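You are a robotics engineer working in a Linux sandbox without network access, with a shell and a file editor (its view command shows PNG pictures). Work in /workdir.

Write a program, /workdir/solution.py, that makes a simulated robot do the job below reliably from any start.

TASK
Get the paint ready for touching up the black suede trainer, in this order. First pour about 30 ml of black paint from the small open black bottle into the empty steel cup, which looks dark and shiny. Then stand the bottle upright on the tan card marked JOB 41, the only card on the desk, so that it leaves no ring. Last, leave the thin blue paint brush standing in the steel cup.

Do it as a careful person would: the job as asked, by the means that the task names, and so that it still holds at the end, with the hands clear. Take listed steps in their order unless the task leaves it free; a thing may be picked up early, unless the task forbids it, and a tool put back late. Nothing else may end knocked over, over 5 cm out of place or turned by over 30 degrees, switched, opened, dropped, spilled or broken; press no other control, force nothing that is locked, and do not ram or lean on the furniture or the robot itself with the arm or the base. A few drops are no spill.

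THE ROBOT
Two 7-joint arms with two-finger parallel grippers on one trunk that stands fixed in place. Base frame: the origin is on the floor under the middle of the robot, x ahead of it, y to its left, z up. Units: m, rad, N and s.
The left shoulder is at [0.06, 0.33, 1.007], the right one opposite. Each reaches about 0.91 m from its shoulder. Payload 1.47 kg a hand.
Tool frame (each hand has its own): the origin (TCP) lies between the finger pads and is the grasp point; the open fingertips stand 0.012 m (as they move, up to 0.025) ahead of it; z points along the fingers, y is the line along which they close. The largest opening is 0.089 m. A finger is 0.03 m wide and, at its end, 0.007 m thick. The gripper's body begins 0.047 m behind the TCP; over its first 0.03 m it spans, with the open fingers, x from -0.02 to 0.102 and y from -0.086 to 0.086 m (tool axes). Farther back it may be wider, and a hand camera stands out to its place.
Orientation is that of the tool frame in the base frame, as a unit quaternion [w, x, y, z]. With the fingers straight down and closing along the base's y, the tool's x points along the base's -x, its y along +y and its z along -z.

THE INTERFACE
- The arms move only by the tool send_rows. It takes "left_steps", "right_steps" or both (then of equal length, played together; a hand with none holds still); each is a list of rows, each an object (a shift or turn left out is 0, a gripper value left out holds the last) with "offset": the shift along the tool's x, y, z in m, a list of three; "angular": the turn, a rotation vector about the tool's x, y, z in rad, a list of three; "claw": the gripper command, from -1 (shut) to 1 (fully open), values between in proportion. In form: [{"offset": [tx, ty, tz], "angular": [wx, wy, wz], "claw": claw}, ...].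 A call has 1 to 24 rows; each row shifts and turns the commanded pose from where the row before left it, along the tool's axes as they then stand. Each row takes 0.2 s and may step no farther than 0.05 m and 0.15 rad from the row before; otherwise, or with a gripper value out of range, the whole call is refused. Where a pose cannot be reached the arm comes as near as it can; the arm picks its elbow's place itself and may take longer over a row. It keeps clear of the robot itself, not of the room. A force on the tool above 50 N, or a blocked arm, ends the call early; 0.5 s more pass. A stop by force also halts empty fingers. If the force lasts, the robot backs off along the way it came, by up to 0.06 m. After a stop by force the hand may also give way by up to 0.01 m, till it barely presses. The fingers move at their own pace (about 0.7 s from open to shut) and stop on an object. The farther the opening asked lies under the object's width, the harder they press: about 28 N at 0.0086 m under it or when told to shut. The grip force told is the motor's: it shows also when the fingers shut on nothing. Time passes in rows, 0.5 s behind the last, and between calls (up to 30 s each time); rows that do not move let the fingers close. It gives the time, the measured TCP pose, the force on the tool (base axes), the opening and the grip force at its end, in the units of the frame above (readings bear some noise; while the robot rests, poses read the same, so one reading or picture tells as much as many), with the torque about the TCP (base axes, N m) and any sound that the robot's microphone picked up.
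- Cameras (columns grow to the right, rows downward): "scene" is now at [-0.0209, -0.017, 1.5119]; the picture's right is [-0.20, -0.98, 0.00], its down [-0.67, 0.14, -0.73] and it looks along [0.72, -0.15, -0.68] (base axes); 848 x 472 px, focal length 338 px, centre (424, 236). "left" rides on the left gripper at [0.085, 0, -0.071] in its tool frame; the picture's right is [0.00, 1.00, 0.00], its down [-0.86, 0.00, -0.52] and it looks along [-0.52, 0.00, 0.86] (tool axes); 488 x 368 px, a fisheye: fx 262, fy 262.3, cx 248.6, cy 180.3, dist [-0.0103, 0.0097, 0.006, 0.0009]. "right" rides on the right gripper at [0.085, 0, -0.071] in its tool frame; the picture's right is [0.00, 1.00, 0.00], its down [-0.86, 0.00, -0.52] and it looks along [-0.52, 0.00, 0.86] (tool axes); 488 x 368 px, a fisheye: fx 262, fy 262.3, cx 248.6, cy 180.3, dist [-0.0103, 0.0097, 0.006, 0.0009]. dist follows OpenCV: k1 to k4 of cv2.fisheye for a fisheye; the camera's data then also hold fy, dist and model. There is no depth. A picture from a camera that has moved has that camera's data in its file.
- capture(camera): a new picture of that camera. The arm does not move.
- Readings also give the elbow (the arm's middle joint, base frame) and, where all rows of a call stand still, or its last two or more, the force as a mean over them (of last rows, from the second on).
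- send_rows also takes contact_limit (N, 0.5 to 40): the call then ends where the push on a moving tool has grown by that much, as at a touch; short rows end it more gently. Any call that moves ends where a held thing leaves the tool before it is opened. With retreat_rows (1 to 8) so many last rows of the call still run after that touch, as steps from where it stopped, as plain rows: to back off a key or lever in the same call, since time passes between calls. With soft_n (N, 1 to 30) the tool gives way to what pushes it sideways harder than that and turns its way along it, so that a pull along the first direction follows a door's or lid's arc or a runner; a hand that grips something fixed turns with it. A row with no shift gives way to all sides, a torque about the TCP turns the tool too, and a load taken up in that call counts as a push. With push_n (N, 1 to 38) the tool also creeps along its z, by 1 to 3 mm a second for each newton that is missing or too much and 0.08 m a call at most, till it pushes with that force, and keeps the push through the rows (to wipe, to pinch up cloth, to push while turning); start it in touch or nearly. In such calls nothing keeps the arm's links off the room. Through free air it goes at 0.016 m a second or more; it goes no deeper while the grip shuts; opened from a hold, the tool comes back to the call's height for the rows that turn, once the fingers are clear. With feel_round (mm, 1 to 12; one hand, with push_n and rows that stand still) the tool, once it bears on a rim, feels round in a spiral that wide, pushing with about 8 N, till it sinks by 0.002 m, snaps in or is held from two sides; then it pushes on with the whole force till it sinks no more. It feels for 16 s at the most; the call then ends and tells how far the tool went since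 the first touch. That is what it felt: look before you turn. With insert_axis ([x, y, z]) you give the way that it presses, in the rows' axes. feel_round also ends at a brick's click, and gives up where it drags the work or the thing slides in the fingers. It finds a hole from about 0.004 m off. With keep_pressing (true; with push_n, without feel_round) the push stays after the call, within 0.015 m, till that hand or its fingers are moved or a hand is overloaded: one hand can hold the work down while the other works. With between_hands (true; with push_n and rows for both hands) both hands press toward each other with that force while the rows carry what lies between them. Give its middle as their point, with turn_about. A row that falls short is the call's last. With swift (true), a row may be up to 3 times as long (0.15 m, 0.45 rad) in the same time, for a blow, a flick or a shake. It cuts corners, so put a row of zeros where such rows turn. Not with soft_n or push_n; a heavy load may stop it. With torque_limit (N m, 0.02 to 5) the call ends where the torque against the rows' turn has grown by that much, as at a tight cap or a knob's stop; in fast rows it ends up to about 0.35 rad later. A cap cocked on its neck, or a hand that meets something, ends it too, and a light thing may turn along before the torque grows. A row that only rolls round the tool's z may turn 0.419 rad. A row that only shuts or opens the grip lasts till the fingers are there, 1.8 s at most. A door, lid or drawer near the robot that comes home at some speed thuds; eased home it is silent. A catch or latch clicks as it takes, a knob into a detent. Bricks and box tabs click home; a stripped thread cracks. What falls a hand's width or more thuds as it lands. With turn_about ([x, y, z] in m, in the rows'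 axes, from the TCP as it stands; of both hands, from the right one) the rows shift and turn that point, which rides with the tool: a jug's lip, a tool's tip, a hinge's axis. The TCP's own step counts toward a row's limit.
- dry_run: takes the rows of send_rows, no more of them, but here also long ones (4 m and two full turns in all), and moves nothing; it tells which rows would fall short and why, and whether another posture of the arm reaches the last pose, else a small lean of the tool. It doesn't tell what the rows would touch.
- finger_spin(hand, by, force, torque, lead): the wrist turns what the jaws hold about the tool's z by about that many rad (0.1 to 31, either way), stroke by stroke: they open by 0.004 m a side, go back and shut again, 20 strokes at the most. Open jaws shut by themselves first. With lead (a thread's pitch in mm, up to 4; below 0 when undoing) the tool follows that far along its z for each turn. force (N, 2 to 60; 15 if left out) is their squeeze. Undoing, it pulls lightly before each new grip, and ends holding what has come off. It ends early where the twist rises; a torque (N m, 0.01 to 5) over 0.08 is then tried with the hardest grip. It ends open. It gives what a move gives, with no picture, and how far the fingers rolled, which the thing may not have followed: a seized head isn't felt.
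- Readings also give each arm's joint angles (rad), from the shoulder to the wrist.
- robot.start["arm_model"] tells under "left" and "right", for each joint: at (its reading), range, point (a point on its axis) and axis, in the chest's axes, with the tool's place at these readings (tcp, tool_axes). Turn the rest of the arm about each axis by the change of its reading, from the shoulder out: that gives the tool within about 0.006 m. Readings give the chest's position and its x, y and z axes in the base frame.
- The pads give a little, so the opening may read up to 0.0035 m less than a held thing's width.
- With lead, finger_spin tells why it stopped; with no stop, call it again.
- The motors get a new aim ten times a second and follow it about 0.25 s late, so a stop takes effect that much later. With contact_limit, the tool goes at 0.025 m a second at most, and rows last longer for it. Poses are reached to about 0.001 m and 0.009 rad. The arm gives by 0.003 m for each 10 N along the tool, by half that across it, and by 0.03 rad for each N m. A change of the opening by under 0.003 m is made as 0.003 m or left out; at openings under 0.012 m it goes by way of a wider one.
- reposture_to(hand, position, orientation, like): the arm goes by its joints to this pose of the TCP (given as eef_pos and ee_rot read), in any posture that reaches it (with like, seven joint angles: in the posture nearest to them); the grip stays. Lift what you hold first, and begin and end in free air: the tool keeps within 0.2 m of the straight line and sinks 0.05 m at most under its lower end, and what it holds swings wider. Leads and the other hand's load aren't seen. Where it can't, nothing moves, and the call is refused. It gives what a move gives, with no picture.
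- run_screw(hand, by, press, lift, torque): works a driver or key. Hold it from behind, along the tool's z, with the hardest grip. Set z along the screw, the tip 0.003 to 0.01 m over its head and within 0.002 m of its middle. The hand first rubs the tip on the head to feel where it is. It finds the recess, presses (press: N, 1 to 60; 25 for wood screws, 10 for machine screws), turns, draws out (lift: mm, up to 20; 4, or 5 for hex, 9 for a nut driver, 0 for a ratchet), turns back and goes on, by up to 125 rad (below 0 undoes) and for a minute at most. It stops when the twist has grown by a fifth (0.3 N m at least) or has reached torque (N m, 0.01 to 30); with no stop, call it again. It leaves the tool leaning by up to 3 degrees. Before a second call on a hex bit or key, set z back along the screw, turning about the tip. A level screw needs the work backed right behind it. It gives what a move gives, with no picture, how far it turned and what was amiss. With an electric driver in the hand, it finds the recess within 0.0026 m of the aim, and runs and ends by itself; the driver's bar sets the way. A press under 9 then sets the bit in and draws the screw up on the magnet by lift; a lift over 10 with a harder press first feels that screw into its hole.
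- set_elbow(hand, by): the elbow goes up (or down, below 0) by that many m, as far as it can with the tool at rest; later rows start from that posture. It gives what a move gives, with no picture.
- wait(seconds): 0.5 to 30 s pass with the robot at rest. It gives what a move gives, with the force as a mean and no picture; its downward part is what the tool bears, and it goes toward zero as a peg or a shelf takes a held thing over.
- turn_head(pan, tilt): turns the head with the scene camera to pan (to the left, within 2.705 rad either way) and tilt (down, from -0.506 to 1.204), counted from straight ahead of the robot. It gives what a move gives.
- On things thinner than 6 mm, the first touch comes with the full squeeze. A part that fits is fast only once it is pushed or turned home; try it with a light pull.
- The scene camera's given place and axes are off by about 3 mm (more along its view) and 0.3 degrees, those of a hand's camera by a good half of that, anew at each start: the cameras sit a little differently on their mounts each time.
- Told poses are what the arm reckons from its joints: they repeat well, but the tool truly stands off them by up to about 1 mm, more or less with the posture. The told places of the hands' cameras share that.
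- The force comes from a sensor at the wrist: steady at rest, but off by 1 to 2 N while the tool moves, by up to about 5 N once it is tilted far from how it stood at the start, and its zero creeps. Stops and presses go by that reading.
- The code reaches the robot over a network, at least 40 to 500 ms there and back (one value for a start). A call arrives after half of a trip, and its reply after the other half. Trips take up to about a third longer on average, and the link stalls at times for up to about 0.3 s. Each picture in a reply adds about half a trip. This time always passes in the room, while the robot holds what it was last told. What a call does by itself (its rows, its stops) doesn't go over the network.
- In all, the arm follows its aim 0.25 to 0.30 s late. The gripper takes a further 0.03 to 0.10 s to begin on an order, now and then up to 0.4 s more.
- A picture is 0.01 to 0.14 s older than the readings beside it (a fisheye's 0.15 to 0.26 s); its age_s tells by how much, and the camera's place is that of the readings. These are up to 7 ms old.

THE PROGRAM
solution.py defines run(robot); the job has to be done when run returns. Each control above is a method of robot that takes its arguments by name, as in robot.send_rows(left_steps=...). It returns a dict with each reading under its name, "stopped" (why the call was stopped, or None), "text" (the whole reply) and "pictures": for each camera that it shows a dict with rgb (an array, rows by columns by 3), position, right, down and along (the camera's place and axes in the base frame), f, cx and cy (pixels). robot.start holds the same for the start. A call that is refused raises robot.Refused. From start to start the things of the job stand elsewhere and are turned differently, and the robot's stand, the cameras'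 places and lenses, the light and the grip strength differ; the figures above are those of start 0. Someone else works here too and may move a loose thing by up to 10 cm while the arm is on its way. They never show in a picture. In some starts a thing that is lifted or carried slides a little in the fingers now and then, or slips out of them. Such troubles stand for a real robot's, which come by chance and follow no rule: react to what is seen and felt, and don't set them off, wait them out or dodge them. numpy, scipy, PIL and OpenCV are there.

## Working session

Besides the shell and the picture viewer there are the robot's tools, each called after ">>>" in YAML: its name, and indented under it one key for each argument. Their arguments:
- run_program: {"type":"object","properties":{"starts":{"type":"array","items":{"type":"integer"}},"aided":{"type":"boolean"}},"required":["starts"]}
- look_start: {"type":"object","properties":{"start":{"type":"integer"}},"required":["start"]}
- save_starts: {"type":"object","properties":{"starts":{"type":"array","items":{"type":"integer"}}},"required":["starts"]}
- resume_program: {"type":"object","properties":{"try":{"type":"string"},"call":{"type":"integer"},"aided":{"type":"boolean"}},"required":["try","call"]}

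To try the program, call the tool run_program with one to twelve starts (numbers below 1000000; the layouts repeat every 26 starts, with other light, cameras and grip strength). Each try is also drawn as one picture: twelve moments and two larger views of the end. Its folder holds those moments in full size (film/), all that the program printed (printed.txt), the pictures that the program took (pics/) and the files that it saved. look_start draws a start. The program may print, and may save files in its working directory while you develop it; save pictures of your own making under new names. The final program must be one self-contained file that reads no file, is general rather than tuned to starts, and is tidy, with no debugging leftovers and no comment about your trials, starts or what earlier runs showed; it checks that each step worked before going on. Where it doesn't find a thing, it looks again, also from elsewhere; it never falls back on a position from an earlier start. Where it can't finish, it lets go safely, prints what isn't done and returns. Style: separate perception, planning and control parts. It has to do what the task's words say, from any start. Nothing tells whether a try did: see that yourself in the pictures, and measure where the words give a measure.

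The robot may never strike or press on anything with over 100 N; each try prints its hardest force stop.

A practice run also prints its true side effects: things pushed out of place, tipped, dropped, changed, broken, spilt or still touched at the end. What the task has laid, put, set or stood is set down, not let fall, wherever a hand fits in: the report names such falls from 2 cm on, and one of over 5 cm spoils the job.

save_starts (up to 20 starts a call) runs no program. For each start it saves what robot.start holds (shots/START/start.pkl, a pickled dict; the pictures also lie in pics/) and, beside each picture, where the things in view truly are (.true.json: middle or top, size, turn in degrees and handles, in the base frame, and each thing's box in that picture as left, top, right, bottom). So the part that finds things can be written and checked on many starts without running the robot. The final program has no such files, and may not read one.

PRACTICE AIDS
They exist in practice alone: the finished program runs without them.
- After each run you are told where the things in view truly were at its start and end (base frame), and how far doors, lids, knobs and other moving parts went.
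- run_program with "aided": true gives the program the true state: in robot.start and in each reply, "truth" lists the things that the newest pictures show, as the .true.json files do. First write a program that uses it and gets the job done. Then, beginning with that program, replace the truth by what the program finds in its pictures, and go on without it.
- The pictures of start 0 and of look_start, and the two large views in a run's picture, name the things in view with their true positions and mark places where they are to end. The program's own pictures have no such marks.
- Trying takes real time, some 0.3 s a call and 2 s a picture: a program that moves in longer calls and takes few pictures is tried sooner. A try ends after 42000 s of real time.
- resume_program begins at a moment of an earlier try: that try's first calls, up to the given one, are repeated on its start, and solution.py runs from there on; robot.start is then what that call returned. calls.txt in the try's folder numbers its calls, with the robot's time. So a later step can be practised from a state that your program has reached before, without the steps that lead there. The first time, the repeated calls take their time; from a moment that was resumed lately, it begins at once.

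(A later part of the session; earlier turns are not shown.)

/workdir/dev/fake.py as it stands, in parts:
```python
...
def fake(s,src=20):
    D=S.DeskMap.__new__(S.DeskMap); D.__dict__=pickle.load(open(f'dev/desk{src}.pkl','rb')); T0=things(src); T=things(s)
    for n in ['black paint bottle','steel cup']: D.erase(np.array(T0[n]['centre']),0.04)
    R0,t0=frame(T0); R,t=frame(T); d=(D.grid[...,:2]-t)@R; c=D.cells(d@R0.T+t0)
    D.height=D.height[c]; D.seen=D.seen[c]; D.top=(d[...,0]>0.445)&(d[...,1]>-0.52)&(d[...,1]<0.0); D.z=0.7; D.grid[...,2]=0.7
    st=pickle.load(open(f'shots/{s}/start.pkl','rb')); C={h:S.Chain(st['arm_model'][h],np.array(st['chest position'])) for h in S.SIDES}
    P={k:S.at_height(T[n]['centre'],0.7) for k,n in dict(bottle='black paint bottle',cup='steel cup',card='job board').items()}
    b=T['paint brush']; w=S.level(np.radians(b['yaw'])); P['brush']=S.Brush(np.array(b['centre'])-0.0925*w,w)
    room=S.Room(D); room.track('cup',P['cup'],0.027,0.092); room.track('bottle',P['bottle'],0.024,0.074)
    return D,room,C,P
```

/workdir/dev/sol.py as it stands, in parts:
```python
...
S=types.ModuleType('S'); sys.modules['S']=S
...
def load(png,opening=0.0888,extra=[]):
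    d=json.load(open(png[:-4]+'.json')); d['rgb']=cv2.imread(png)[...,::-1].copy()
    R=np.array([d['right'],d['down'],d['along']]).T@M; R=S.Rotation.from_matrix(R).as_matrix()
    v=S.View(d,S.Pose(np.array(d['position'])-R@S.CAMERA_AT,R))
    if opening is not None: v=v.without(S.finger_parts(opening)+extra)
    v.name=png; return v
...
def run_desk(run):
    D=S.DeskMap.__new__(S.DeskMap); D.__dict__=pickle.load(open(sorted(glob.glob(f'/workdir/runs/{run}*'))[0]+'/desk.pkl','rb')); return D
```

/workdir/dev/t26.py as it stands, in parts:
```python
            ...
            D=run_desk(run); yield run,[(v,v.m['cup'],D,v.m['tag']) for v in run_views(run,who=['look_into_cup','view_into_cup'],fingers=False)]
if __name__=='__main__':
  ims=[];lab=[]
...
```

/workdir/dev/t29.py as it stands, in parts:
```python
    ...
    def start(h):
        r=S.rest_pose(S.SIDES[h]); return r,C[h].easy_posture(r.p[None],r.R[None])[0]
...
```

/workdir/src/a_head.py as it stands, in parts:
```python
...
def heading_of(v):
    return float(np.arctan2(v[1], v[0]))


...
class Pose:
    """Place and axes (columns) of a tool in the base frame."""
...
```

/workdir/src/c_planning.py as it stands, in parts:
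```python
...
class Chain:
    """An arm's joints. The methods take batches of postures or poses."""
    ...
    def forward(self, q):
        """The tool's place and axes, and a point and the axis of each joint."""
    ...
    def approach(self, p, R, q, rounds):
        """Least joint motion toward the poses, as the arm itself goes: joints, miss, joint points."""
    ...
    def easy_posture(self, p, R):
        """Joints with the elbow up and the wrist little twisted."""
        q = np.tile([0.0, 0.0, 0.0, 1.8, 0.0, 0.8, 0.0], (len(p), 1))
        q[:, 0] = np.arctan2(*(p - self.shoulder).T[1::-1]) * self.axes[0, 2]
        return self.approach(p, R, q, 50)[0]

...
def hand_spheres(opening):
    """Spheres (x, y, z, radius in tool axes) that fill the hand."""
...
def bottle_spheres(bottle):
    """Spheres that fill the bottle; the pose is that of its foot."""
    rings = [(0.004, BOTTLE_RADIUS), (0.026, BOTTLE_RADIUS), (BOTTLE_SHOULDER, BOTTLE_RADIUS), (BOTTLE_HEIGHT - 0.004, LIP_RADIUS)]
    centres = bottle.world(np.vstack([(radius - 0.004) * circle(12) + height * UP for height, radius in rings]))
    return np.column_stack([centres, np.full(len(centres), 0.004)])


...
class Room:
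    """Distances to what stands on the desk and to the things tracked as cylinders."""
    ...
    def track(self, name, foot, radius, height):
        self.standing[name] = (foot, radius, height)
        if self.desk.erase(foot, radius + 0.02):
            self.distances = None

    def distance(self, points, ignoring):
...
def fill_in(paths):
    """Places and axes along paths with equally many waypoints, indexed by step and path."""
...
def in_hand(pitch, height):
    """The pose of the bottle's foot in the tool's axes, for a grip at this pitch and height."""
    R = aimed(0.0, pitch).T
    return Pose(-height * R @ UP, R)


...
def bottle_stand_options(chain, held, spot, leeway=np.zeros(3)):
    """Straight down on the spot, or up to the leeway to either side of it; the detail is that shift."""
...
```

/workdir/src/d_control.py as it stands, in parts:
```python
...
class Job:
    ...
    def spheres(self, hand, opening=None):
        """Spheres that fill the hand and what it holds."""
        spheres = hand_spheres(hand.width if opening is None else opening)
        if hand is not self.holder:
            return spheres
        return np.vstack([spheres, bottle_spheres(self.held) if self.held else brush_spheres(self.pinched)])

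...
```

View /workdir/runs/016_start3/film.png

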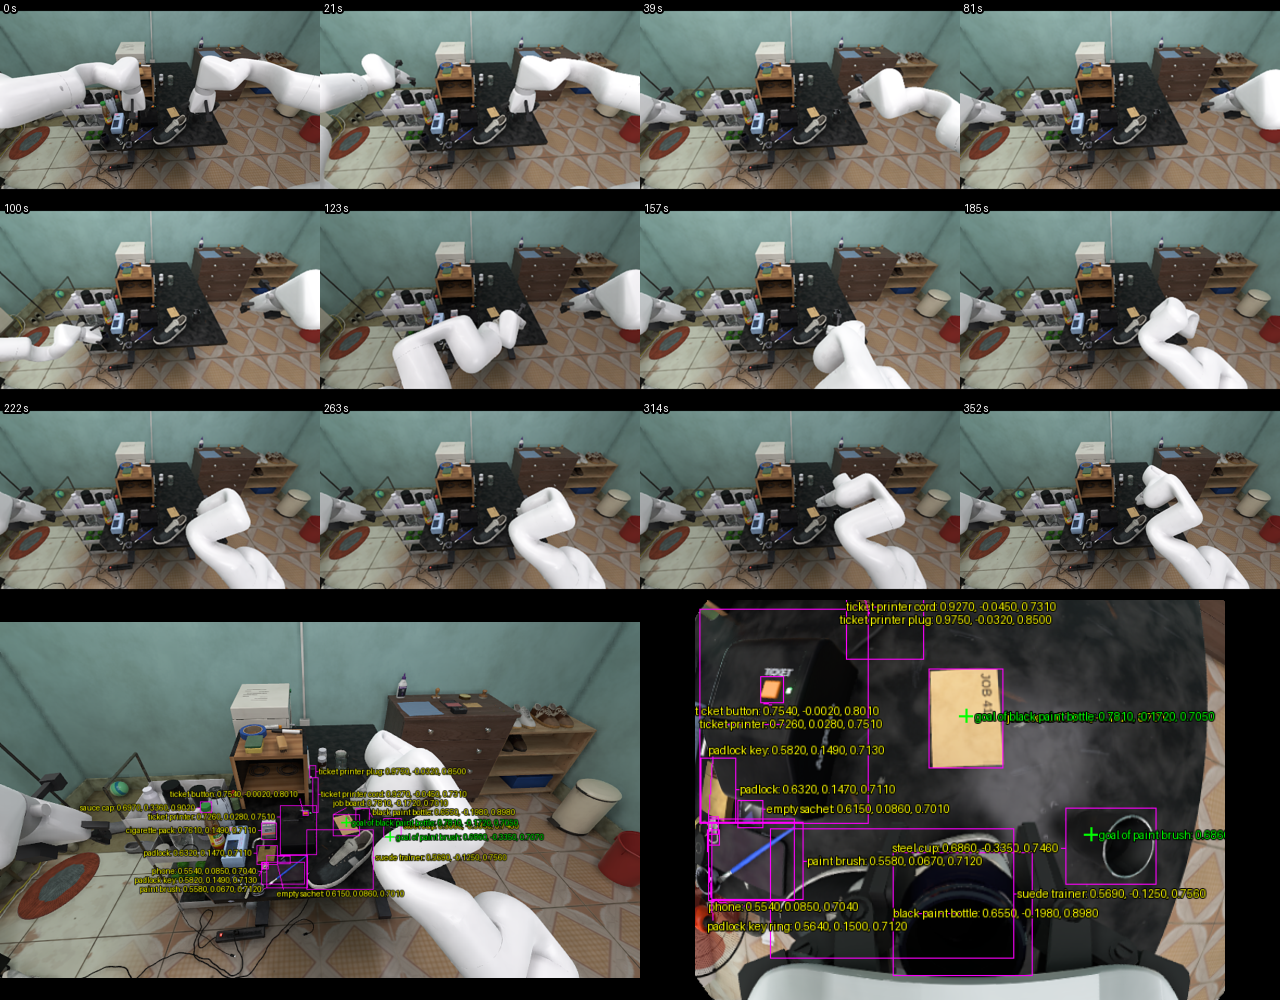

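```bash
cd /workdir && grep -n -v survey runs/016_start11/log.txt | sed -n '/GAUGE 28.9/,$p' | grep -v "w0.0888" | cut -c1-175 | head -130
```

```text
256:GAUGE 28.9 most 34.3
257:   ranked (11, 20, 4.93)
258:417.3 r send_rows p[ 0.709  -0.1043  0.8999] w0.0461 F[-0.1, 0.0, -0.4] q[-2.27 -0.59  2.57  1.76  0.08  0.37  0.47] 
259:  VIEW 42 right look_around_load  black paint bottle[0.698, -0.104, 0.883]t8 steel cup[0.613, -0.294, 0.746]t0 paint brush[0.558, 0.117, 0.712]t22
260:   find_card Card(centre=array([ 0.83  , -0.112 ,  0.7012]), heading=np.float64(0.6283185307179586))
261:  VIEW 43 right check_grip  black paint bottle[0.698, -0.104, 0.883]t8 steel cup[0.613, -0.294, 0.746]t0 paint brush[0.558, 0.117, 0.712]t22
262:   refit_bottle (array([ -4.5,  -1.7, -24.3]), 'tilt', 14.0, array([ 0.7013, -0.102 ,  0.8822]))
263:   ranked (0, 105, None)
264:TROUBLE the right hand has no clear way ['attempt', 'goes_through', 'stand_on_card', 'plan_to_stand', 'plan']
265:421.7 r send_rows p[ 0.7092 -0.1044  0.9793] w0.0461 F[-0.2, 0.5, -0.6] q[-2.4  -0.59  2.62  1.37  0.19  0.95  0.33] 
266:423.5 l send_rows p[0.38   0.4501 1.1   ] w0.0701 F[-0.03, 0.63, 0.05] q[-0.33 -0.89 -0.06  2.55  0.06  0.96 -0.21] 
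267:   ranked (16, 20, 4.57)
268:426.0 r send_rows p[ 0.71   -0.1035  0.8986] w0.0461 F[-0.2, 0.1, -0.9] q[-2.37 -0.68  2.61  1.48  0.26  0.78  0.3 ] 
269:  VIEW 44 right look_around_load  black paint bottle[0.695, -0.103, 0.885]t6 steel cup[0.613, -0.294, 0.746]t0 paint brush[0.558, 0.117, 0.712]t22
270:   find_card Card(centre=array([ 0.83  , -0.112 ,  0.7012]), heading=np.float64(0.6806784082777885))
271:  VIEW 45 right check_grip  black paint bottle[0.695, -0.103, 0.885]t6 steel cup[0.613, -0.294, 0.746]t0 paint brush[0.558, 0.117, 0.712]t22
272:   refit_bottle (array([ -2.5,  -1.9, -26.3]), 'tilt', 1.8, array([ 0.6985, -0.1007,  0.8859]))
273:   ranked (4, 105, 1.33)
274:430.2 r send_rows p[ 0.8265 -0.1236  0.9025] w0.0461 F[-0.2, 0.2, -0.5] q[-2.72 -1.19  2.6   0.55  0.5   1.12  0.  ] 
275:434.1 r send_rows p[ 0.8258 -0.1242  0.7909] w0.0461 F[-0.2, 0.0, -0.4] q[-2.64 -1.31  2.48  0.7   0.7   0.93 -0.1 ] 
276:  VIEW 46 right stand_on_card  black paint bottle[0.811, -0.128, 0.777]t5 steel cup[0.613, -0.294, 0.746]t0 paint brush[0.558, 0.117, 0.712]t22
277:   refit_bottle (array([ -1.3,  -1.4, -26.4]), 'tilt', 1.6, array([ 0.8147, -0.1246,  0.7784]))
278:   card_has_moved False
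279:436.2 r send_rows p[ 0.8263 -0.1234  0.7914] w0.0461 F[0.1, 0.2, -0.6] q[-2.61 -1.29  2.48  0.77  0.72  0.88 -0.11] 
280:438.4 r send_rows p[ 0.8258 -0.1233  0.7623] w0.0461 F[0.1, 0.3, -0.5] q[-2.61 -1.33  2.48  0.78  0.74  0.82 -0.12] 
281:441.2 r send_rows p[ 0.8264 -0.1233  0.7546] w0.0461 F[-0.5, 0.4, 0.4] q[-2.61 -1.35  2.48  0.76  0.75  0.82 -0.12] stopped in row 10 (right hand): the force on the tool c
282:442.8 r wait p[ 0.8255 -0.1238  0.7546] w0.0461 F[-0.06, 0.04, 0.23] q[-2.61 -1.34  2.48  0.77  0.75  0.81 -0.12] 
283:444.1 r send_rows p[ 0.8255 -0.1237  0.7545] w0.0704 F[-0.15, 0.24, -0.18] q[-2.6  -1.35  2.48  0.78  0.74  0.81 -0.12] 
284:447.1 r send_rows p[ 0.8261 -0.124   0.8299] w0.0704 F[0.0, 0.3, -0.1] q[-2.58 -1.23  2.43  0.79  0.73  0.92 -0.12] 
285:  VIEW 47 right stand_on_card  black paint bottle[0.811, -0.127, 0.739]t0 steel cup[0.613, -0.294, 0.746]t0 paint brush[0.558, 0.117, 0.712]t22
286:   find_ring [ 0.8076 -0.1249  0.6992]
287:449.9 r send_rows p[ 0.8266 -0.1245  0.9389] w0.0704 F[-0.2, 0.3, -0.2] q[-2.73 -1.23  2.39  0.39  0.7   1.24 -0.  ] 
288:453.5 r send_rows p[ 0.4662 -0.2217  1.1006] w0.0704 F[-0.5, -0.1, -0.3] q[-0.84 -0.78  0.78  2.2   0.66  1.23 -0.42] 
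289:455.5 r reposture_to p[ 0.3799 -0.4506  1.1   ] w0.0704 F[0.0, 0.5, -0.1] q[-0.34 -0.89 -0.06  2.56  0.06  0.96 -0.21] 
290:   ranked (27, 105, 2.1)
291:   ranked (46, 105, 1.59)
292:   ranked (36, 40, 4.78)
293:461.4 l send_rows p[0.5094 0.123  0.8992] w0.0701 F[0.0, 0.4, 0.2] q[-0.96 -0.32  1.44  2.6  -0.18 -0.02  0.71] 
294:  VIEW 48 left look_around_load  black paint bottle[0.811, -0.127, 0.739]t0 steel cup[0.613, -0.294, 0.746]t0 paint brush[0.558, 0.117, 0.712]t22
295:   find_brush Brush(butt=array([0.6211, 0.0433, 0.7092]), way=array([-0.6549,  0.7557,  0.    ]))
296:   ranked (10, 105, 1.53)
297:466.1 l send_rows p[0.579  0.0925 0.8682] w0.0701 F[0.3, 0.2, 0.2] q[-0.31  0.64  0.91  1.72 -0.56  1.07 -0.07] 
298:467.3 l send_rows p[0.5789 0.0926 0.8685] w0.0400 F[0.27, 0.29, 0.14] q[-0.31  0.64  0.91  1.72 -0.56  1.07 -0.07] 
299:472.3 l send_rows p[0.5787 0.092  0.7708] w0.0400 F[0.4, 0.2, 0.3] q[-0.24  0.79  0.79  1.77 -0.7   0.9   0.02] 
300:  VIEW 49 left pick_brush  black paint bottle[0.811, -0.127, 0.739]t0 steel cup[0.613, -0.294, 0.746]t0 paint brush[0.558, 0.117, 0.712]t22
301:   refit_brush Brush(butt=array([0.6214, 0.0436, 0.7092]), way=array([-0.6539,  0.7566,  0.    ]))
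302:474.0 l send_rows p[0.5787 0.092  0.7711] w0.0221 F[0.61, 0.09, 0.15] q[-0.24  0.79  0.79  1.77 -0.7   0.9   0.01] 
303:476.1 l send_rows p[0.5795 0.0933 0.7432] w0.0221 F[0.7, 0.2, 0.2] q[-0.22  0.83  0.75  1.77 -0.74  0.84  0.03] 
304:478.9 l send_rows p[0.5794 0.0934 0.7339] w0.0221 F[0.6, 0.2, 0.3] q[-0.21  0.85  0.73  1.77 -0.75  0.82  0.04] stopped in row 10 (left hand): the force on the tool change
305:480.5 l send_rows p[0.5794 0.0934 0.7339] w0.0221 F[0.6, 0.1, 0.0] q[-0.21  0.85  0.73  1.77 -0.75  0.82  0.04] 
306:481.7 l send_rows p[0.5795 0.0934 0.735 ] w0.0056 F[0.55, 0.15, 0.01] q[-0.21  0.85  0.73  1.77 -0.75  0.82  0.04] 
307:483.6 l send_rows p[0.5791 0.0933 0.7543] w0.0000 F[0.2, 0.2, -0.2] q[-0.22  0.81  0.76  1.78 -0.72  0.85  0.02] stopped in row 6 (left hand): the held thing left the tool
308:   TEXT time_s: 483.6
309:left_eef_pos: [0.5791, 0.0933, 0.7543]
310:left_ee_rot: [0.0, 0.91, -0.415, 0.002]
311:left_wrist_force: [0.2, 0.2, -0.2]
312:left_ft_torque: [-0.04, 0.02, 0.0]
313:left_gripper_width: 0.0
314:left_grasp_force: 15.9
315:left_joint angles: [-0.223, 0.81, 0.757, 1.775, -0.723, 0.852, 0.024]
316:left_elbow: [0.301, 0.348, 1.1811]
317:right_eef_pos: [0.3802, -0.4502, 1.1003]
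318:right_ee_rot: [0.026, 0.961, -0.096, 0.257]
319:right_wrist_force: [-0.2, 0.3, -0.2]
320:right_ft_torque: [-0.06, -0.02, -0.01]
321:right_gripper_width: 0.0704
322:right_grasp_force: 0.1
323:right_joint angles: [-0.339, -0.888, -0.058, 2.553, 0.059, 0.962, -0.208]
324:right_elbow: [-0.1241, -0.268, 1.2329]
325:left joints allow a turn about the tool's z of: [3.316, -4.0
326:485.2 l wait p[0.579  0.0933 0.7543] w0.0000 F[0.4, 0.05, -0.2] q[-0.22  0.81  0.76  1.78 -0.72  0.85  0.02] 
327:TROUBLE the left hand lost what it held ['pick_brush', 'pinch_brush', 'travel', 'wait', '_check_load']
328:489.0 l send_rows p[0.5793 0.093  0.8677] w0.0000 F[0.6, 0.1, 0.1] q[-0.3   0.62  0.88  1.74 -0.55  1.05 -0.08] 
329:492.8 l send_rows p[0.5779 0.0935 0.9785] w0.0000 F[0.4, 0.0, -0.2] q[-0.33  0.5   0.98  1.57 -0.43  1.29 -0.15] 
330:494.4 r send_rows p[ 0.3802 -0.4502  1.1003] w0.0704 F[0.01, 0.26, -0.3] q[-0.34 -0.89 -0.06  2.55  0.06  0.96 -0.21] 
331:496.1 l send_rows p[0.578  0.0936 0.9783] w0.0000 F[0.42, 0.09, -0.21] q[-0.33  0.5   0.97  1.57 -0.43  1.29 -0.15] 
332:498.5 l send_rows p[0.4419 0.1565 1.1006] w0.0000 F[0.5, 0.2, 0.3] q[-0.7  -0.37  0.92  1.86  0.29  1.51 -0.68] 
333:500.6 l reposture_to p[0.3796 0.4503 1.0995] w0.0000 F[0.5, 0.1, 0.0] q[-0.34 -0.89 -0.06  2.56  0.06  0.96 -0.21] 
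374:   find_card None
375:   find_brush Brush(butt=array([0.6221, 0.0486, 0.7093]), way=array([-0.6621,  0.7495,  0.    ]))
376:   ranked (28, 105, 2.58)
377:   ranked (48, 105, 2.0)
378:   ranked (36, 40, 4.78)
380:  VIEW 68 left look_around_load  black paint bottle[0.811, -0.127, 0.739]t0 steel cup[0.613, -0.294, 0.746]t0 paint brush[0.558, 0.116, 0.712]t22
381:   find_brush Brush(butt=array([0.622 , 0.0433, 0.7093]), way=array([-0.661 ,  0.7504,  0.    ]))
382:   ranked (30, 105, 2.61)
384:598.9 l send_rows p[0.5786 0.0925 0.8688] w0.0397 F[0.61, -0.09, 0.19] q[-0.06  0.5   0.58  1.75 -0.31  0.99 -0.22] 
385:603.8 l send_rows p[0.5787 0.0923 0.7704] w0.0397 F[0.8, 0.1, 0.1] q[ 0.    0.66  0.48  1.79 -0.42  0.8  -0.15] 
386:  VIEW 69 left pick_brush  black paint bottle[0.811, -0.127, 0.739]t0 steel cup[0.613, -0.294, 0.746]t0 paint brush[0.558, 0.116, 0.712]t22
387:   refit_brush Brush(butt=array([0.6216, 0.043 , 0.7093]), way=array([-0.6593,  0.7519,  0.    ]))
388:605.5 l send_rows p[0.5789 0.0925 0.7708] w0.0216 F[0.74, 0.01, 0.29] q[ 0.    0.66  0.48  1.79 -0.42  0.8  -0.15] 
389:607.7 l send_rows p[0.5788 0.0923 0.743 ] w0.0216 F[0.6, -0.1, 0.5] q[ 0.02  0.71  0.46  1.8  -0.45  0.73 -0.13] 
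390:610.4 l send_rows p[0.5787 0.0922 0.734 ] w0.0216 F[0.6, -0.2, 0.7] q[ 0.03  0.73  0.44  1.8  -0.46  0.71 -0.12] stopped in row 10 (left hand): the force on the tool chang
391:612.1 l send_rows p[0.5787 0.0922 0.734 ] w0.0216 F[0.6, 0.0, 0.4] q[ 0.03  0.73  0.44  1.8  -0.46  0.71 -0.12] 
392:613.5 l send_rows p[0.5786 0.0923 0.7352] w0.0056 F[0.56, -0.15, 0.29] q[ 0.03  0.73  0.45  1.8  -0.46  0.71 -0.13] 
393:615.5 l send_rows p[0.5782 0.0916 0.7548] w0.0056 F[0.7, 0.0, 0.3] q[ 0.01  0.69  0.47  1.8  -0.44  0.74 -0.14] 
394:618.1 l send_rows p[0.5804 0.0919 0.8695] w0.0056 F[0.7, 0.0, 0.3] q[-0.03  0.5   0.55  1.73 -0.3   1.   -0.22] 
395:  VIEW 70 left check_pinch  black paint bottle[0.811, -0.127, 0.739]t0 steel cup[0.613, -0.294, 0.746]t0 paint brush[0.559, 0.114, 0.846]t23
396:   pinched_brush (array([0.0626, 0.    , 0.0201]), 1.2)
397:   ranked (40, 40, 4.86)
398:623.8 l send_rows p[ 0.5333 -0.202   0.9388] w0.0056 F[0.7, 0.2, -0.1] q[ 0.45  0.54  0.42  1.73 -0.6   0.27  0.42] 
399:  VIEW 71 left look_around_load  black paint bottle[0.811, -0.127, 0.739]t0 steel cup[0.613, -0.294, 0.746]t0 paint brush[0.526, -0.194, 0.901]t44
400:   find_ring [ 0.6133 -0.2948  0.6993]
401:   ranked (5, 13, 4.74)
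402:628.3 l send_rows p[ 0.6227 -0.2976  0.9794] w0.0056 F[0.5, 0.3, -0.3] q[ 1.26  1.02 -0.69  1.09 -1.18  0.3   1.89] 
403:630.3 l send_rows p[ 0.6219 -0.2975  0.9401] w0.0056 F[0.5, 0.4, -0.3] q[ 1.29  1.1  -0.74  1.08 -1.22  0.28  2.  ] 
404:  VIEW 72 left check_pinch  black paint bottle[0.811, -0.127, 0.739]t0 steel cup[0.613, -0.294, 0.746]t0 paint brush[0.635, -0.301, 0.904]t76
405:   pinched_brush (array([0.0622, 0.    , 0.0204]), 1.0)
406:636.5 l send_rows p[ 0.6136 -0.2946  0.8292] w0.0056 F[0.8, 0.4, 0.1] q[ 1.32  1.32 -0.83  1.02 -1.3   0.28  2.28] stopped in row 15 (left hand): the force on the tool cha
407:638.1 l wait p[ 0.6136 -0.2947  0.8294] w0.0056 F[0.57, 0.28, -0.35] q[ 1.32  1.32 -0.82  1.02 -1.3   0.28  2.28] 
408:639.3 l send_rows p[ 0.6136 -0.2947  0.8294] w0.0301 F[0.57, 0.28, -0.34] q[ 1.32  1.32 -0.82  1.02 -1.3   0.28  2.28] 
409:642.1 l send_rows p[ 0.5586 -0.2765  0.8632] w0.0301 F[0.4, 0.3, -0.3] q[ 1.56  1.16 -0.94  1.35 -1.44  0.25  2.46] 
410:644.8 l send_rows p[ 0.5594 -0.276   0.9794] w0.0301 F[0.4, 0.4, -0.4] q[ 1.55  0.9  -0.89  1.41 -1.33  0.27  2.13] 
411:646.2 l send_rows p[ 0.5596 -0.2759  0.9795] w0.0701 F[0.42, 0.44, -0.41] q[ 1.55  0.9  -0.89  1.41 -1.33  0.27  2.13] 
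412:  VIEW 73 left stand_brush  black paint bottle[0.811, -0.127, 0.739]t0 steel cup[0.613, -0.294, 0.746]t0 paint brush[0.63, -0.298, 0.788]t65
413:   find_ring [ 0.6144 -0.2959  0.6993]
414:   brush_stands_in True
415:648.4 l send_rows p[ 0.5596 -0.2759  0.9795] w0.0701 F[0.43, 0.43, -0.41] q[ 1.55  0.9  -0.89  1.41 -1.33  0.27  2.13] 
416:652.5 l send_rows p[0.3278 0.0076 1.0988] w0.0701 F[1.0, 0.4, 0.2] q[ 1.66 -0.75 -0.34  2.72 -1.71  1.12  1.9 ] 
417:655.8 l reposture_to p[0.3795 0.4501 1.1007] w0.0701 F[0.3, 0.1, 0.2] q[-0.34 -0.89 -0.06  2.55  0.06  0.96 -0.21] 
```

```bash
cd /workdir && sed -n 44,60p runs/016_start3/log.txt | cut -c1-170; sed -n 94,100p runs/016_start3/log.txt | cut -c1-170; cat dev/t29.py; ls shots/0 shots/0/pics; python3 - <<'P'
import json,glob,numpy as np
seen={}
for s in range(26):
    T={}
    for f in glob.glob(f'shots/{s}/pics/*.true.json'):
        d=json.load(open(f)); d=d if isinstance(d,list) else d.get('things',d)
        for t in d: T[t['name']]=t
    if s==0: print(list(T.values())[0])
    b=T.get('black paint bottle')
    if not b: print(s,'no bottle'); continue
    c=np.array(b['centre'])
    print(s,c[:2],[(n,int(1000*np.hypot(*(np.array(t['centre'])-c)[:2])),t.get('size')) for n,t in T.items() if 'centre' in t and n!=b['name'] and np.hypot(*(np.array(t['centre'])-c)[:2])<0.085 and 'button' not in n])
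P
```

```text
   ranked (39, 44, 2.67)
84.9 l send_rows p[0.5344 0.3225 0.9783] w0.0700 F[-0.2, 0.2, -0.2] q[ 1.27 -0.79 -1.36  2.34 -0.13  0.68 -1.11] 
87.6 l send_rows p[0.5336 0.3209 0.8278] w0.0700 F[-0.2, 0.0, 0.1] q[ 1.57 -0.87 -1.84  2.44 -0.24  0.33 -1.27] 
  VIEW 21 left pick_bottle  black paint bottle[0.532, 0.322, 0.737]t0 steel cup[0.686, -0.335, 0.746]t0 paint brush[0.558, 0.067, 0.712]t22
   find_ring [0.5327 0.3205 0.698 ]
89.4 l send_rows p[0.5335 0.3204 0.8187] w0.0700 F[-0.1, -0.3, 0.3] q[ 1.59 -0.88 -1.87  2.44 -0.24  0.31 -1.28] 
93.7 l send_rows p[0.5324 0.3217 0.7337] w0.0700 F[-0.2, 0.1, 0.2] q[ 1.78 -1.   -2.14  2.4  -0.33  0.14 -1.36] 
  VIEW 22 left grip_bottle  black paint bottle[0.532, 0.322, 0.737]t0 steel cup[0.686, -0.335, 0.746]t0 paint brush[0.558, 0.067, 0.712]t22
   refit_bottle (array([ 27.7,   0.5, -29.3]), 'tilt', 0.0, array([0.5318, 0.3211, 0.737 ]))
95.8 l send_rows p[0.5323 0.3217 0.734 ] w0.0476 F[0.01, 0.1, 0.34] q[ 1.78 -1.   -2.14  2.4  -0.33  0.14 -1.36] 
  VIEW 23 left grip_bottle  black paint bottle[0.532, 0.322, 0.737]t0 steel cup[0.686, -0.335, 0.746]t0 paint brush[0.558, 0.067, 0.712]t22
   refit_bottle (array([ 28.2,  -0.2, -29.6]), 'tilt', 0.0, array([0.5324, 0.3212, 0.7378]))
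99.5 l send_rows p[0.5331 0.3198 0.7487] w0.0476 F[-0.2, 0.0, -1.1] q[ 1.76 -0.98 -2.09  2.41 -0.31  0.18 -1.34] 
103.8 l send_rows p[0.5336 0.3205 0.8987] w0.0476 F[-0.4, 0.0, -1.0] q[ 1.41 -0.81 -1.59  2.42 -0.17  0.49 -1.21] 
   ranked (0, 21, None)
   ranked (31, 33, 4.29)
   ranked (0, 21, None)
115.2 l send_rows p[0.5132 0.0287 0.9387] w0.0476 F[-0.3, -0.3, -0.5] q[ 1.66  0.03 -1.01  2.49  0.34 -0.11 -0.27] 
119.4 l send_rows p[ 0.4923 -0.2615  0.8977] w0.0473 F[0.1, 0.2, -0.6] q[ 1.82  1.16 -1.17  1.41  0.55  0.66  0.78] 
  VIEW 24 left check_grip  black paint bottle[0.49, -0.262, 0.9]t0 steel cup[0.686, -0.335, 0.746]t0 paint brush[0.558, 0.067, 0.712]t22
   refit_bottle (array([ 27.8,  -0.9, -30. ]), 'tilt', 0.8, array([ 0.4927, -0.261 ,  0.9016]))
   ranked (19, 21, 4.86)
122.7 l send_rows p[ 0.4905 -0.2626  0.8984] w0.0473 F[-0.5, 0.3, -0.9] q[ 1.53  0.75 -0.63  1.67  0.61  0.16 -0.1 ] 
126.7 l send_rows p[ 0.4927 -0.2628  0.7706] w0.0468 F[-0.2, -0.2, -0.9] q[ 1.34  0.97 -0.37  1.6   0.65 -0.08 -0.15] 
import sys,time; sys.path.insert(0,'dev')
from fake import *
d=lambda a:int(round(np.degrees(a)))
for s in range(int(sys.argv[1]),26,int(sys.argv[2])):
    t=time.time(); D,room,C,P=fake(s); out=f"{s} cup{P['cup'][:2]} "
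    def start(h):
        r=S.rest_pose(S.SIDES[h]); return r,C[h].easy_posture(r.p[None],r.R[None])[0]
    held=S.in_hand(np.radians(42),S.GRIP_HEIGHT); sph=np.vstack([S.hand_spheres(0.048),S.bottle_spheres(held)])
    for tl in (77,98,108):
        o=S.ranked(S.pour_options(C['right'],held,P['cup'],np.radians(tl)),C['right'],room,sph,None,['bottle','cup']); f=C['right'].facing(P['cup'])
        out+=f" t{tl}:"+(f"{o[0].score:.1f} h{d(o[0].detail.heading-f)} a{d(o[0].detail.toward-o[0].detail.heading)} f{np.interp(np.radians(tl),S.POUR_TILTS,o[0].detail.rises)*1000:.0f} n{len(o)}" if o else 'NONE')
    room.track('bottle',P['card'],0.024,0.074)
    for h in S.SIDES:
        o=S.ranked(S.brush_pick_options(C[h],P['brush'],P['cup']),C[h],room,S.hand_spheres(0.022),start(h))
        out+=f" |{h[0]} "+(f"{o[0].score:.1f} n{len(o)}" if o else 'NONE')
    print(out,f'{time.time()-t:.0f}s',flush=True)
shots/0:
pics
start.pkl

shots/0/pics:
000_left.json
000_left.png
000_left.true.json
000_right.json
000_right.png
000_right.true.json
000_scene.json
000_scene.png
000_scene.true.json
{'name': 'black paint bottle', 'centre': [0.544, 0.384, 0.737], 'size': [0.048, 0.048, 0.074], 'yaw': 101.0, 'tilt': 0, 'foot_top_z': [0.7, 0.774], 'box': [353, 157, 382, 191]}
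0 [0.544 0.384] []
1 [0.8  0.37] []
2 [0.8   0.441] []
3 [0.532 0.322] [('key remote', 84, [0.078, 0.038, 0.014])]
4 [0.6   0.344] []
5 [0.521 0.324] []
6 [0.504 0.378] [('key remote', 45, [0.078, 0.038, 0.014]), ('key bunch', 83, [0.033, 0.032, 0.003])]
7 [0.53  0.377] []
8 [0.504 0.278] [('key remote', 45, [0.078, 0.038, 0.014])]
9 [0.547 0.395] []
10 [0.504 0.328] [('key remote', 45, [0.078, 0.038, 0.014])]
11 [0.542 0.368] []
12 [0.561 0.397] []
13 [0.871 0.441] []
14 [0.594 0.396] []
15 [0.618 0.344] [('sauce cap', 79, [0.034, 0.034, 0.018])]
16 [0.504 0.328] []
17 [0.863 0.315] []
18 [0.504 0.278] [('key remote', 45, [0.078, 0.038, 0.014])]
19 [0.521 0.373] []
20 [0.513 0.316] [('key remote', 79, [0.078, 0.038, 0.014])]
21 [0.504 0.278] [('key remote', 45, [0.078, 0.038, 0.014])]
22 [0.532 0.423] []
23 [0.878 0.38 ] []
24 [0.552 0.344] []
25 [0.557 0.34 ] []
```

```bash
cd /workdir && cat dev/fake.py; cat > dev/t31.py <<'P'
import sys; sys.path.insert(0,'dev')
from sol import *
import inspect
src=inspect.getsource
def chains(s):
    st=pickle.load(open(f'shots/{s}/start.pkl','rb')); return {h:S.Chain(st['arm_model'][h],np.array(st['chest position'])) for h in S.SIDES}
def explain(options,chain,room,spheres,start,ignoring):
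    places, axes = S.fill_in([[start[0]] + o.poses if start else o.poses for o in options])
    q = np.tile(start[1], (len(options), 1)) if start else chain.easy_posture(places[0], axes[0])
    radii = np.append(spheres[:, 3], [0.06] * 4); M=[];F=[];Cc=[];Q=[]
    for p,R in zip(places,axes):
        q,e,j=chain.approach(p,R,q,4)
        fa=j[:,3,None]+np.linspace(.4,1,4)[:,None]*(j[:,4]-j[:,3])[:,None]
        c=np.hstack([p[:,None]+spheres[:,:3]@R.swapaxes(1,2),fa])
        M.append(e);F.append(np.minimum(q-chain.low,chain.high-q));Cc.append(room.distance(c,ignoring)-radii);Q.append(q)
    M,F,Cc,Q=map(np.array,(M,F,Cc,Q))
    for i,o in enumerate(options):
        f=F[1:,i]; c=Cc[1:,i]; a=np.unravel_index(f.argmin(),f.shape); b=np.unravel_index(c.argmin(),c.shape)
        print(i,'h',round(np.degrees(S.heading_of(o.poses[-1].R[:,2]))),'miss %.4f'%M[:,i].max(),'free %.2f'%f.min(),'step/joint',tuple(map(int,a)),'clear %.3f'%c.min(),'step/sphere',tuple(map(int,b)),'of',len(M),len(radii),np.round(Q[-1,i],2))
def state(ch,q):
    p,R,_,_=ch.forward(np.array([q])); return S.Pose(p[0],R[0]),np.array(q)
if __name__=='__main__':
    C=chains(3); D=run_desk('016_start3'); room=S.Room(D); room.track('cup',np.array([.689,-.336,D.z]),.027,.092)
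    print(C['left'].low,C['left'].high)
    st=state(C['left'],[1.41,-0.81,-1.59,2.42,-0.17,0.49,-1.21]); pitch=-np.arcsin(st[0].R[2,2]); print(st[0].p,np.degrees(pitch),np.degrees(S.heading_of(st[0].R[:,2])))
    held=S.in_hand(pitch,.036); sph=np.vstack([S.hand_spheres(.07),S.bottle_spheres(held)])
    explain(S.bottle_stand_options(C['left'],held,np.array([.4925,-.2625,D.z])),C['left'],room,sph,st,['bottle'])
    st=state(C['right'],[-2.28,-0.88,1.97,1.55,-1.86,-0.86,2.27])
    for pitch in (42,):
        held=S.in_hand(np.radians(pitch),.036); sph=np.vstack([S.hand_spheres(.046),S.bottle_spheres(held)])
        explain(S.bottle_stand_options(C['right'],held,np.array([.784,-.17,.7])),C['right'],room,sph,st,['bottle'])
P
python3 dev/t31.py
```

```text
"a map for any saved start, made from a surveyed one moved into that start's desk frame"
from sol import *; from tab import things; import pickle
def frame(T):
    b=T['paint brush']; a=np.radians(b['yaw']-131); R=np.array([[np.cos(a),-np.sin(a)],[np.sin(a),np.cos(a)]]); return R,np.array(b['centre'][:2])-R@[0.558,0.117]
def fake(s,src=20):
    D=S.DeskMap.__new__(S.DeskMap); D.__dict__=pickle.load(open(f'dev/desk{src}.pkl','rb')); T0=things(src); T=things(s)
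    for n in ['black paint bottle','steel cup']: D.erase(np.array(T0[n]['centre']),0.04)
    R0,t0=frame(T0); R,t=frame(T); d=(D.grid[...,:2]-t)@R; c=D.cells(d@R0.T+t0)
    D.height=D.height[c]; D.seen=D.seen[c]; D.top=(d[...,0]>0.445)&(d[...,1]>-0.52)&(d[...,1]<0.0); D.z=0.7; D.grid[...,2]=0.7
    st=pickle.load(open(f'shots/{s}/start.pkl','rb')); C={h:S.Chain(st['arm_model'][h],np.array(st['chest position'])) for h in S.SIDES}
    P={k:S.at_height(T[n]['centre'],0.7) for k,n in dict(bottle='black paint bottle',cup='steel cup',card='job board').items()}
    b=T['paint brush']; w=S.level(np.radians(b['yaw'])); P['brush']=S.Brush(np.array(b['centre'])-0.0925*w,w)
    room=S.Room(D); room.track('cup',P['cup'],0.027,0.092); room.track('bottle',P['bottle'],0.024,0.074)
    return D,room,C,P
[-3.0543 -2.0246 -3.0543  0.4077 -3.0543 -1.6581 -3.0543] [3.0543 2.0595 3.0543 3.1591 3.0543 3.1067 3.0543]
[0.5357 0.32   0.9014] 46.795220918528834 -60.88519483805856
0 h -124 miss 0.2016 free 0.05 step/joint (25, 0) clear -0.014 step/sphere (38, 2) of 40 96 [ 3.   -1.71 -1.7   1.11 -0.94  1.   -1.19]
1 h -117 miss 0.1721 free 0.05 step/joint (25, 0) clear -0.007 step/sphere (38, 2) of 40 96 [ 3.   -1.7  -1.74  1.2  -0.98  0.88 -1.04]
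2 h -110 miss 0.1533 free 0.05 step/joint (25, 0) clear -0.003 step/sphere (38, 2) of 40 96 [ 3.   -1.67 -1.79  1.28 -1.03  0.75 -0.89]
3 h -103 miss 0.1448 free 0.05 step/joint (25, 0) clear 0.007 step/sphere (38, 5) of 40 96 [ 3.   -1.64 -1.85  1.35 -1.1   0.63 -0.7 ]
4 h -96 miss 0.1466 free 0.05 step/joint (25, 0) clear 0.011 step/sphere (38, 5) of 40 96 [ 3.   -1.61 -1.9   1.4  -1.22  0.53 -0.48]
5 h -89 miss 0.1587 free 0.05 step/joint (24, 0) clear 0.017 step/sphere (38, 5) of 40 96 [ 3.   -1.6  -1.92  1.44 -1.4   0.47 -0.21]
6 h -82 miss 0.1820 free 0.05 step/joint (23, 0) clear 0.019 step/sphere (38, 32) of 40 96 [ 3.   -1.62 -1.9   1.46 -1.64  0.48  0.08]
7 h -75 miss 0.2183 free 0.05 step/joint (22, 0) clear 0.019 step/sphere (37, 32) of 40 96 [ 3.   -1.66 -1.86  1.48 -1.87  0.55  0.34]
8 h -68 miss 0.3243 free 0.05 step/joint (21, 0) clear 0.015 step/sphere (37, 32) of 40 96 [ 3.   -1.65 -1.84  1.5  -2.04  0.61  0.58]
9 h -61 miss 0.5142 free 0.05 step/joint (20, 0) clear 0.019 step/sphere (37, 32) of 40 96 [ 3.   -1.53 -1.79  1.57  0.96 -0.87 -2.08]
10 h -54 miss 0.4469 free 0.05 step/joint (19, 0) clear 0.021 step/sphere (37, 32) of 40 96 [ 3.   -1.64 -1.68  1.57  0.82 -1.05 -2.01]
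11 h -47 miss 0.3588 free 0.05 step/joint (18, 0) clear 0.026 step/sphere (38, 32) of 40 96 [ 3.   -1.67 -1.68  1.58  0.75 -1.17 -1.86]
12 h -40 miss 0.3636 free 0.05 step/joint (17, 0) clear 0.033 step/sphere (38, 32) of 40 96 [ 3.   -1.69 -1.68  1.58  0.7  -1.28 -1.73]
13 h -33 miss 0.3957 free 0.05 step/joint (17, 0) clear 0.041 step/sphere (38, 32) of 40 96 [ 3.   -1.7  -1.68  1.57  0.68 -1.4  -1.6 ]
14 h -26 miss 0.4290 free 0.05 step/joint (16, 0) clear 0.046 step/sphere (38, 32) of 40 96 [ 3.   -1.71 -1.68  1.55  0.67 -1.51 -1.48]
15 h -19 miss 0.4623 free 0.05 step/joint (15, 0) clear 0.052 step/sphere (38, 32) of 40 96 [ 3.   -1.72 -1.69  1.52  0.68 -1.61 -1.35]
16 h -12 miss 0.4833 free 0.05 step/joint (14, 0) clear 0.054 step/sphere (38, 32) of 40 96 [ 3.   -1.69 -1.74  1.49  0.74 -1.61 -1.21]
17 h -5 miss 0.5047 free 0.05 step/joint (14, 0) clear 0.058 step/sphere (38, 31) of 40 96 [ 3.   -1.67 -1.78  1.45  0.8  -1.61 -1.07]
18 h 2 miss 0.5268 free 0.05 step/joint (13, 0) clear 0.062 step/sphere (35, 28) of 40 96 [ 3.   -1.64 -1.82  1.42  0.87 -1.61 -0.93]
19 h 9 miss 0.5491 free 0.05 step/joint (13, 0) clear 0.066 step/sphere (35, 28) of 40 96 [ 3.   -1.63 -1.86  1.37  0.95 -1.61 -0.8 ]
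20 h 16 miss 0.5712 free 0.05 step/joint (12, 0) clear 0.070 step/sphere (35, 28) of 40 96 [ 3.   -1.62 -1.89  1.33  1.03 -1.61 -0.68]
0 h -58 miss 0.4536 free 0.05 step/joint (4, 6) clear 0.001 step/sphere (20, 48) of 23 96 [-2.52 -1.87  0.67  0.61 -1.55 -1.29  3.  ]
1 h -51 miss 0.4282 free 0.05 step/joint (4, 6) clear -0.000 step/sphere (21, 23) of 23 96 [-2.49 -1.89  0.75  0.62 -1.55 -1.2   3.  ]
2 h -44 miss 0.4003 free 0.05 step/joint (5, 6) clear -0.005 step/sphere (21, 23) of 23 96 [-2.46 -1.89  0.85  0.63 -1.55 -1.1   3.  ]
3 h -37 miss 0.3528 free 0.05 step/joint (5, 6) clear -0.005 step/sphere (21, 23) of 23 96 [-2.49 -1.84  0.91  0.55 -1.56 -1.03  3.  ]
4 h -30 miss 0.2990 free 0.05 step/joint (6, 6) clear -0.005 step/sphere (21, 22) of 23 96 [-2.49 -1.82  1.01  0.55 -1.57 -0.95  3.  ]
5 h -23 miss 0.2347 free 0.05 step/joint (7, 6) clear -0.005 step/sphere (21, 22) of 23 96 [-2.47 -1.79  1.16  0.62 -1.56 -0.88  3.  ]
6 h -16 miss 0.1309 free 0.05 step/joint (9, 6) clear -0.005 step/sphere (21, 22) of 23 96 [-2.4  -1.73  1.41  0.82 -1.56 -0.76  3.  ]
7 h -9 miss 0.0402 free 0.05 step/joint (11, 6) clear -0.005 step/sphere (21, 22) of 23 96 [-2.35 -1.55  1.77  1.04 -1.56 -0.58  2.98]
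8 h -2 miss 0.0006 free 0.24 step/joint (12, 6) clear -0.005 step/sphere (21, 22) of 23 96 [-2.4  -1.32  2.12  1.31 -1.28 -0.42  2.22]
9 h 5 miss 0.0002 free 0.56 step/joint (12, 6) clear -0.009 step/sphere (21, 2) of 23 96 [-2.43 -1.32  2.15  1.37 -1.03 -0.53  1.86]
10 h 12 miss 0.0001 free 0.54 step/joint (17, 0) clear -0.011 step/sphere (21, 2) of 23 96 [-2.51 -1.3   2.23  1.36 -0.98 -0.6   1.64]
11 h 19 miss 0.0000 free 0.44 step/joint (21, 0) clear -0.015 step/sphere (21, 2) of 23 96 [-2.61 -1.29  2.32  1.3  -1.03 -0.66  1.51]
12 h 26 miss 0.0000 free 0.33 step/joint (21, 0) clear -0.005 step/sphere (21, 2) of 23 96 [-2.72 -1.3   2.39  1.19 -1.13 -0.72  1.46]
13 h 33 miss 0.0001 free 0.23 step/joint (21, 0) clear -0.005 step/sphere (21, 22) of 23 96 [-2.82 -1.36  2.43  1.01 -1.26 -0.79  1.49]
14 h 40 miss 0.0023 free 0.09 step/joint (21, 0) clear -0.005 step/sphere (21, 22) of 23 96 [-2.96 -1.5   2.42  0.63 -1.41 -0.86  1.66]
15 h 47 miss 0.0361 free 0.05 step/joint (15, 0) clear -0.005 step/sphere (21, 22) of 23 96 [-3.   -1.54  2.49  0.51 -1.5  -0.91  1.62]
16 h 54 miss 0.0755 free 0.05 step/joint (11, 0) clear -0.005 step/sphere (21, 22) of 23 96 [-3.   -1.56  2.52  0.47 -1.52 -0.97  1.54]
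17 h 61 miss 0.1022 free 0.05 step/joint (10, 0) clear -0.005 step/sphere (21, 25) of 23 96 [-3.   -1.63  2.51  0.46 -1.55 -1.03  1.53]
18 h 68 miss 0.1348 free 0.05 step/joint (8, 0) clear -0.012 step/sphere (21, 95) of 23 96 [-3.   -1.54  2.52  0.51 -1.52 -1.1   1.34]
19 h 75 miss 0.1412 free 0.05 step/joint (8, 0) clear -0.008 step/sphere (21, 95) of 23 96 [-3.   -1.54  2.51  0.52 -1.52 -1.16  1.25]
20 h 82 miss 0.1125 free 0.05 step/joint (7, 0) clear -0.004 step/sphere (20, 55) of 23 96 [-3.   -1.66  2.48  0.46 -1.56 -1.22  1.34]
```

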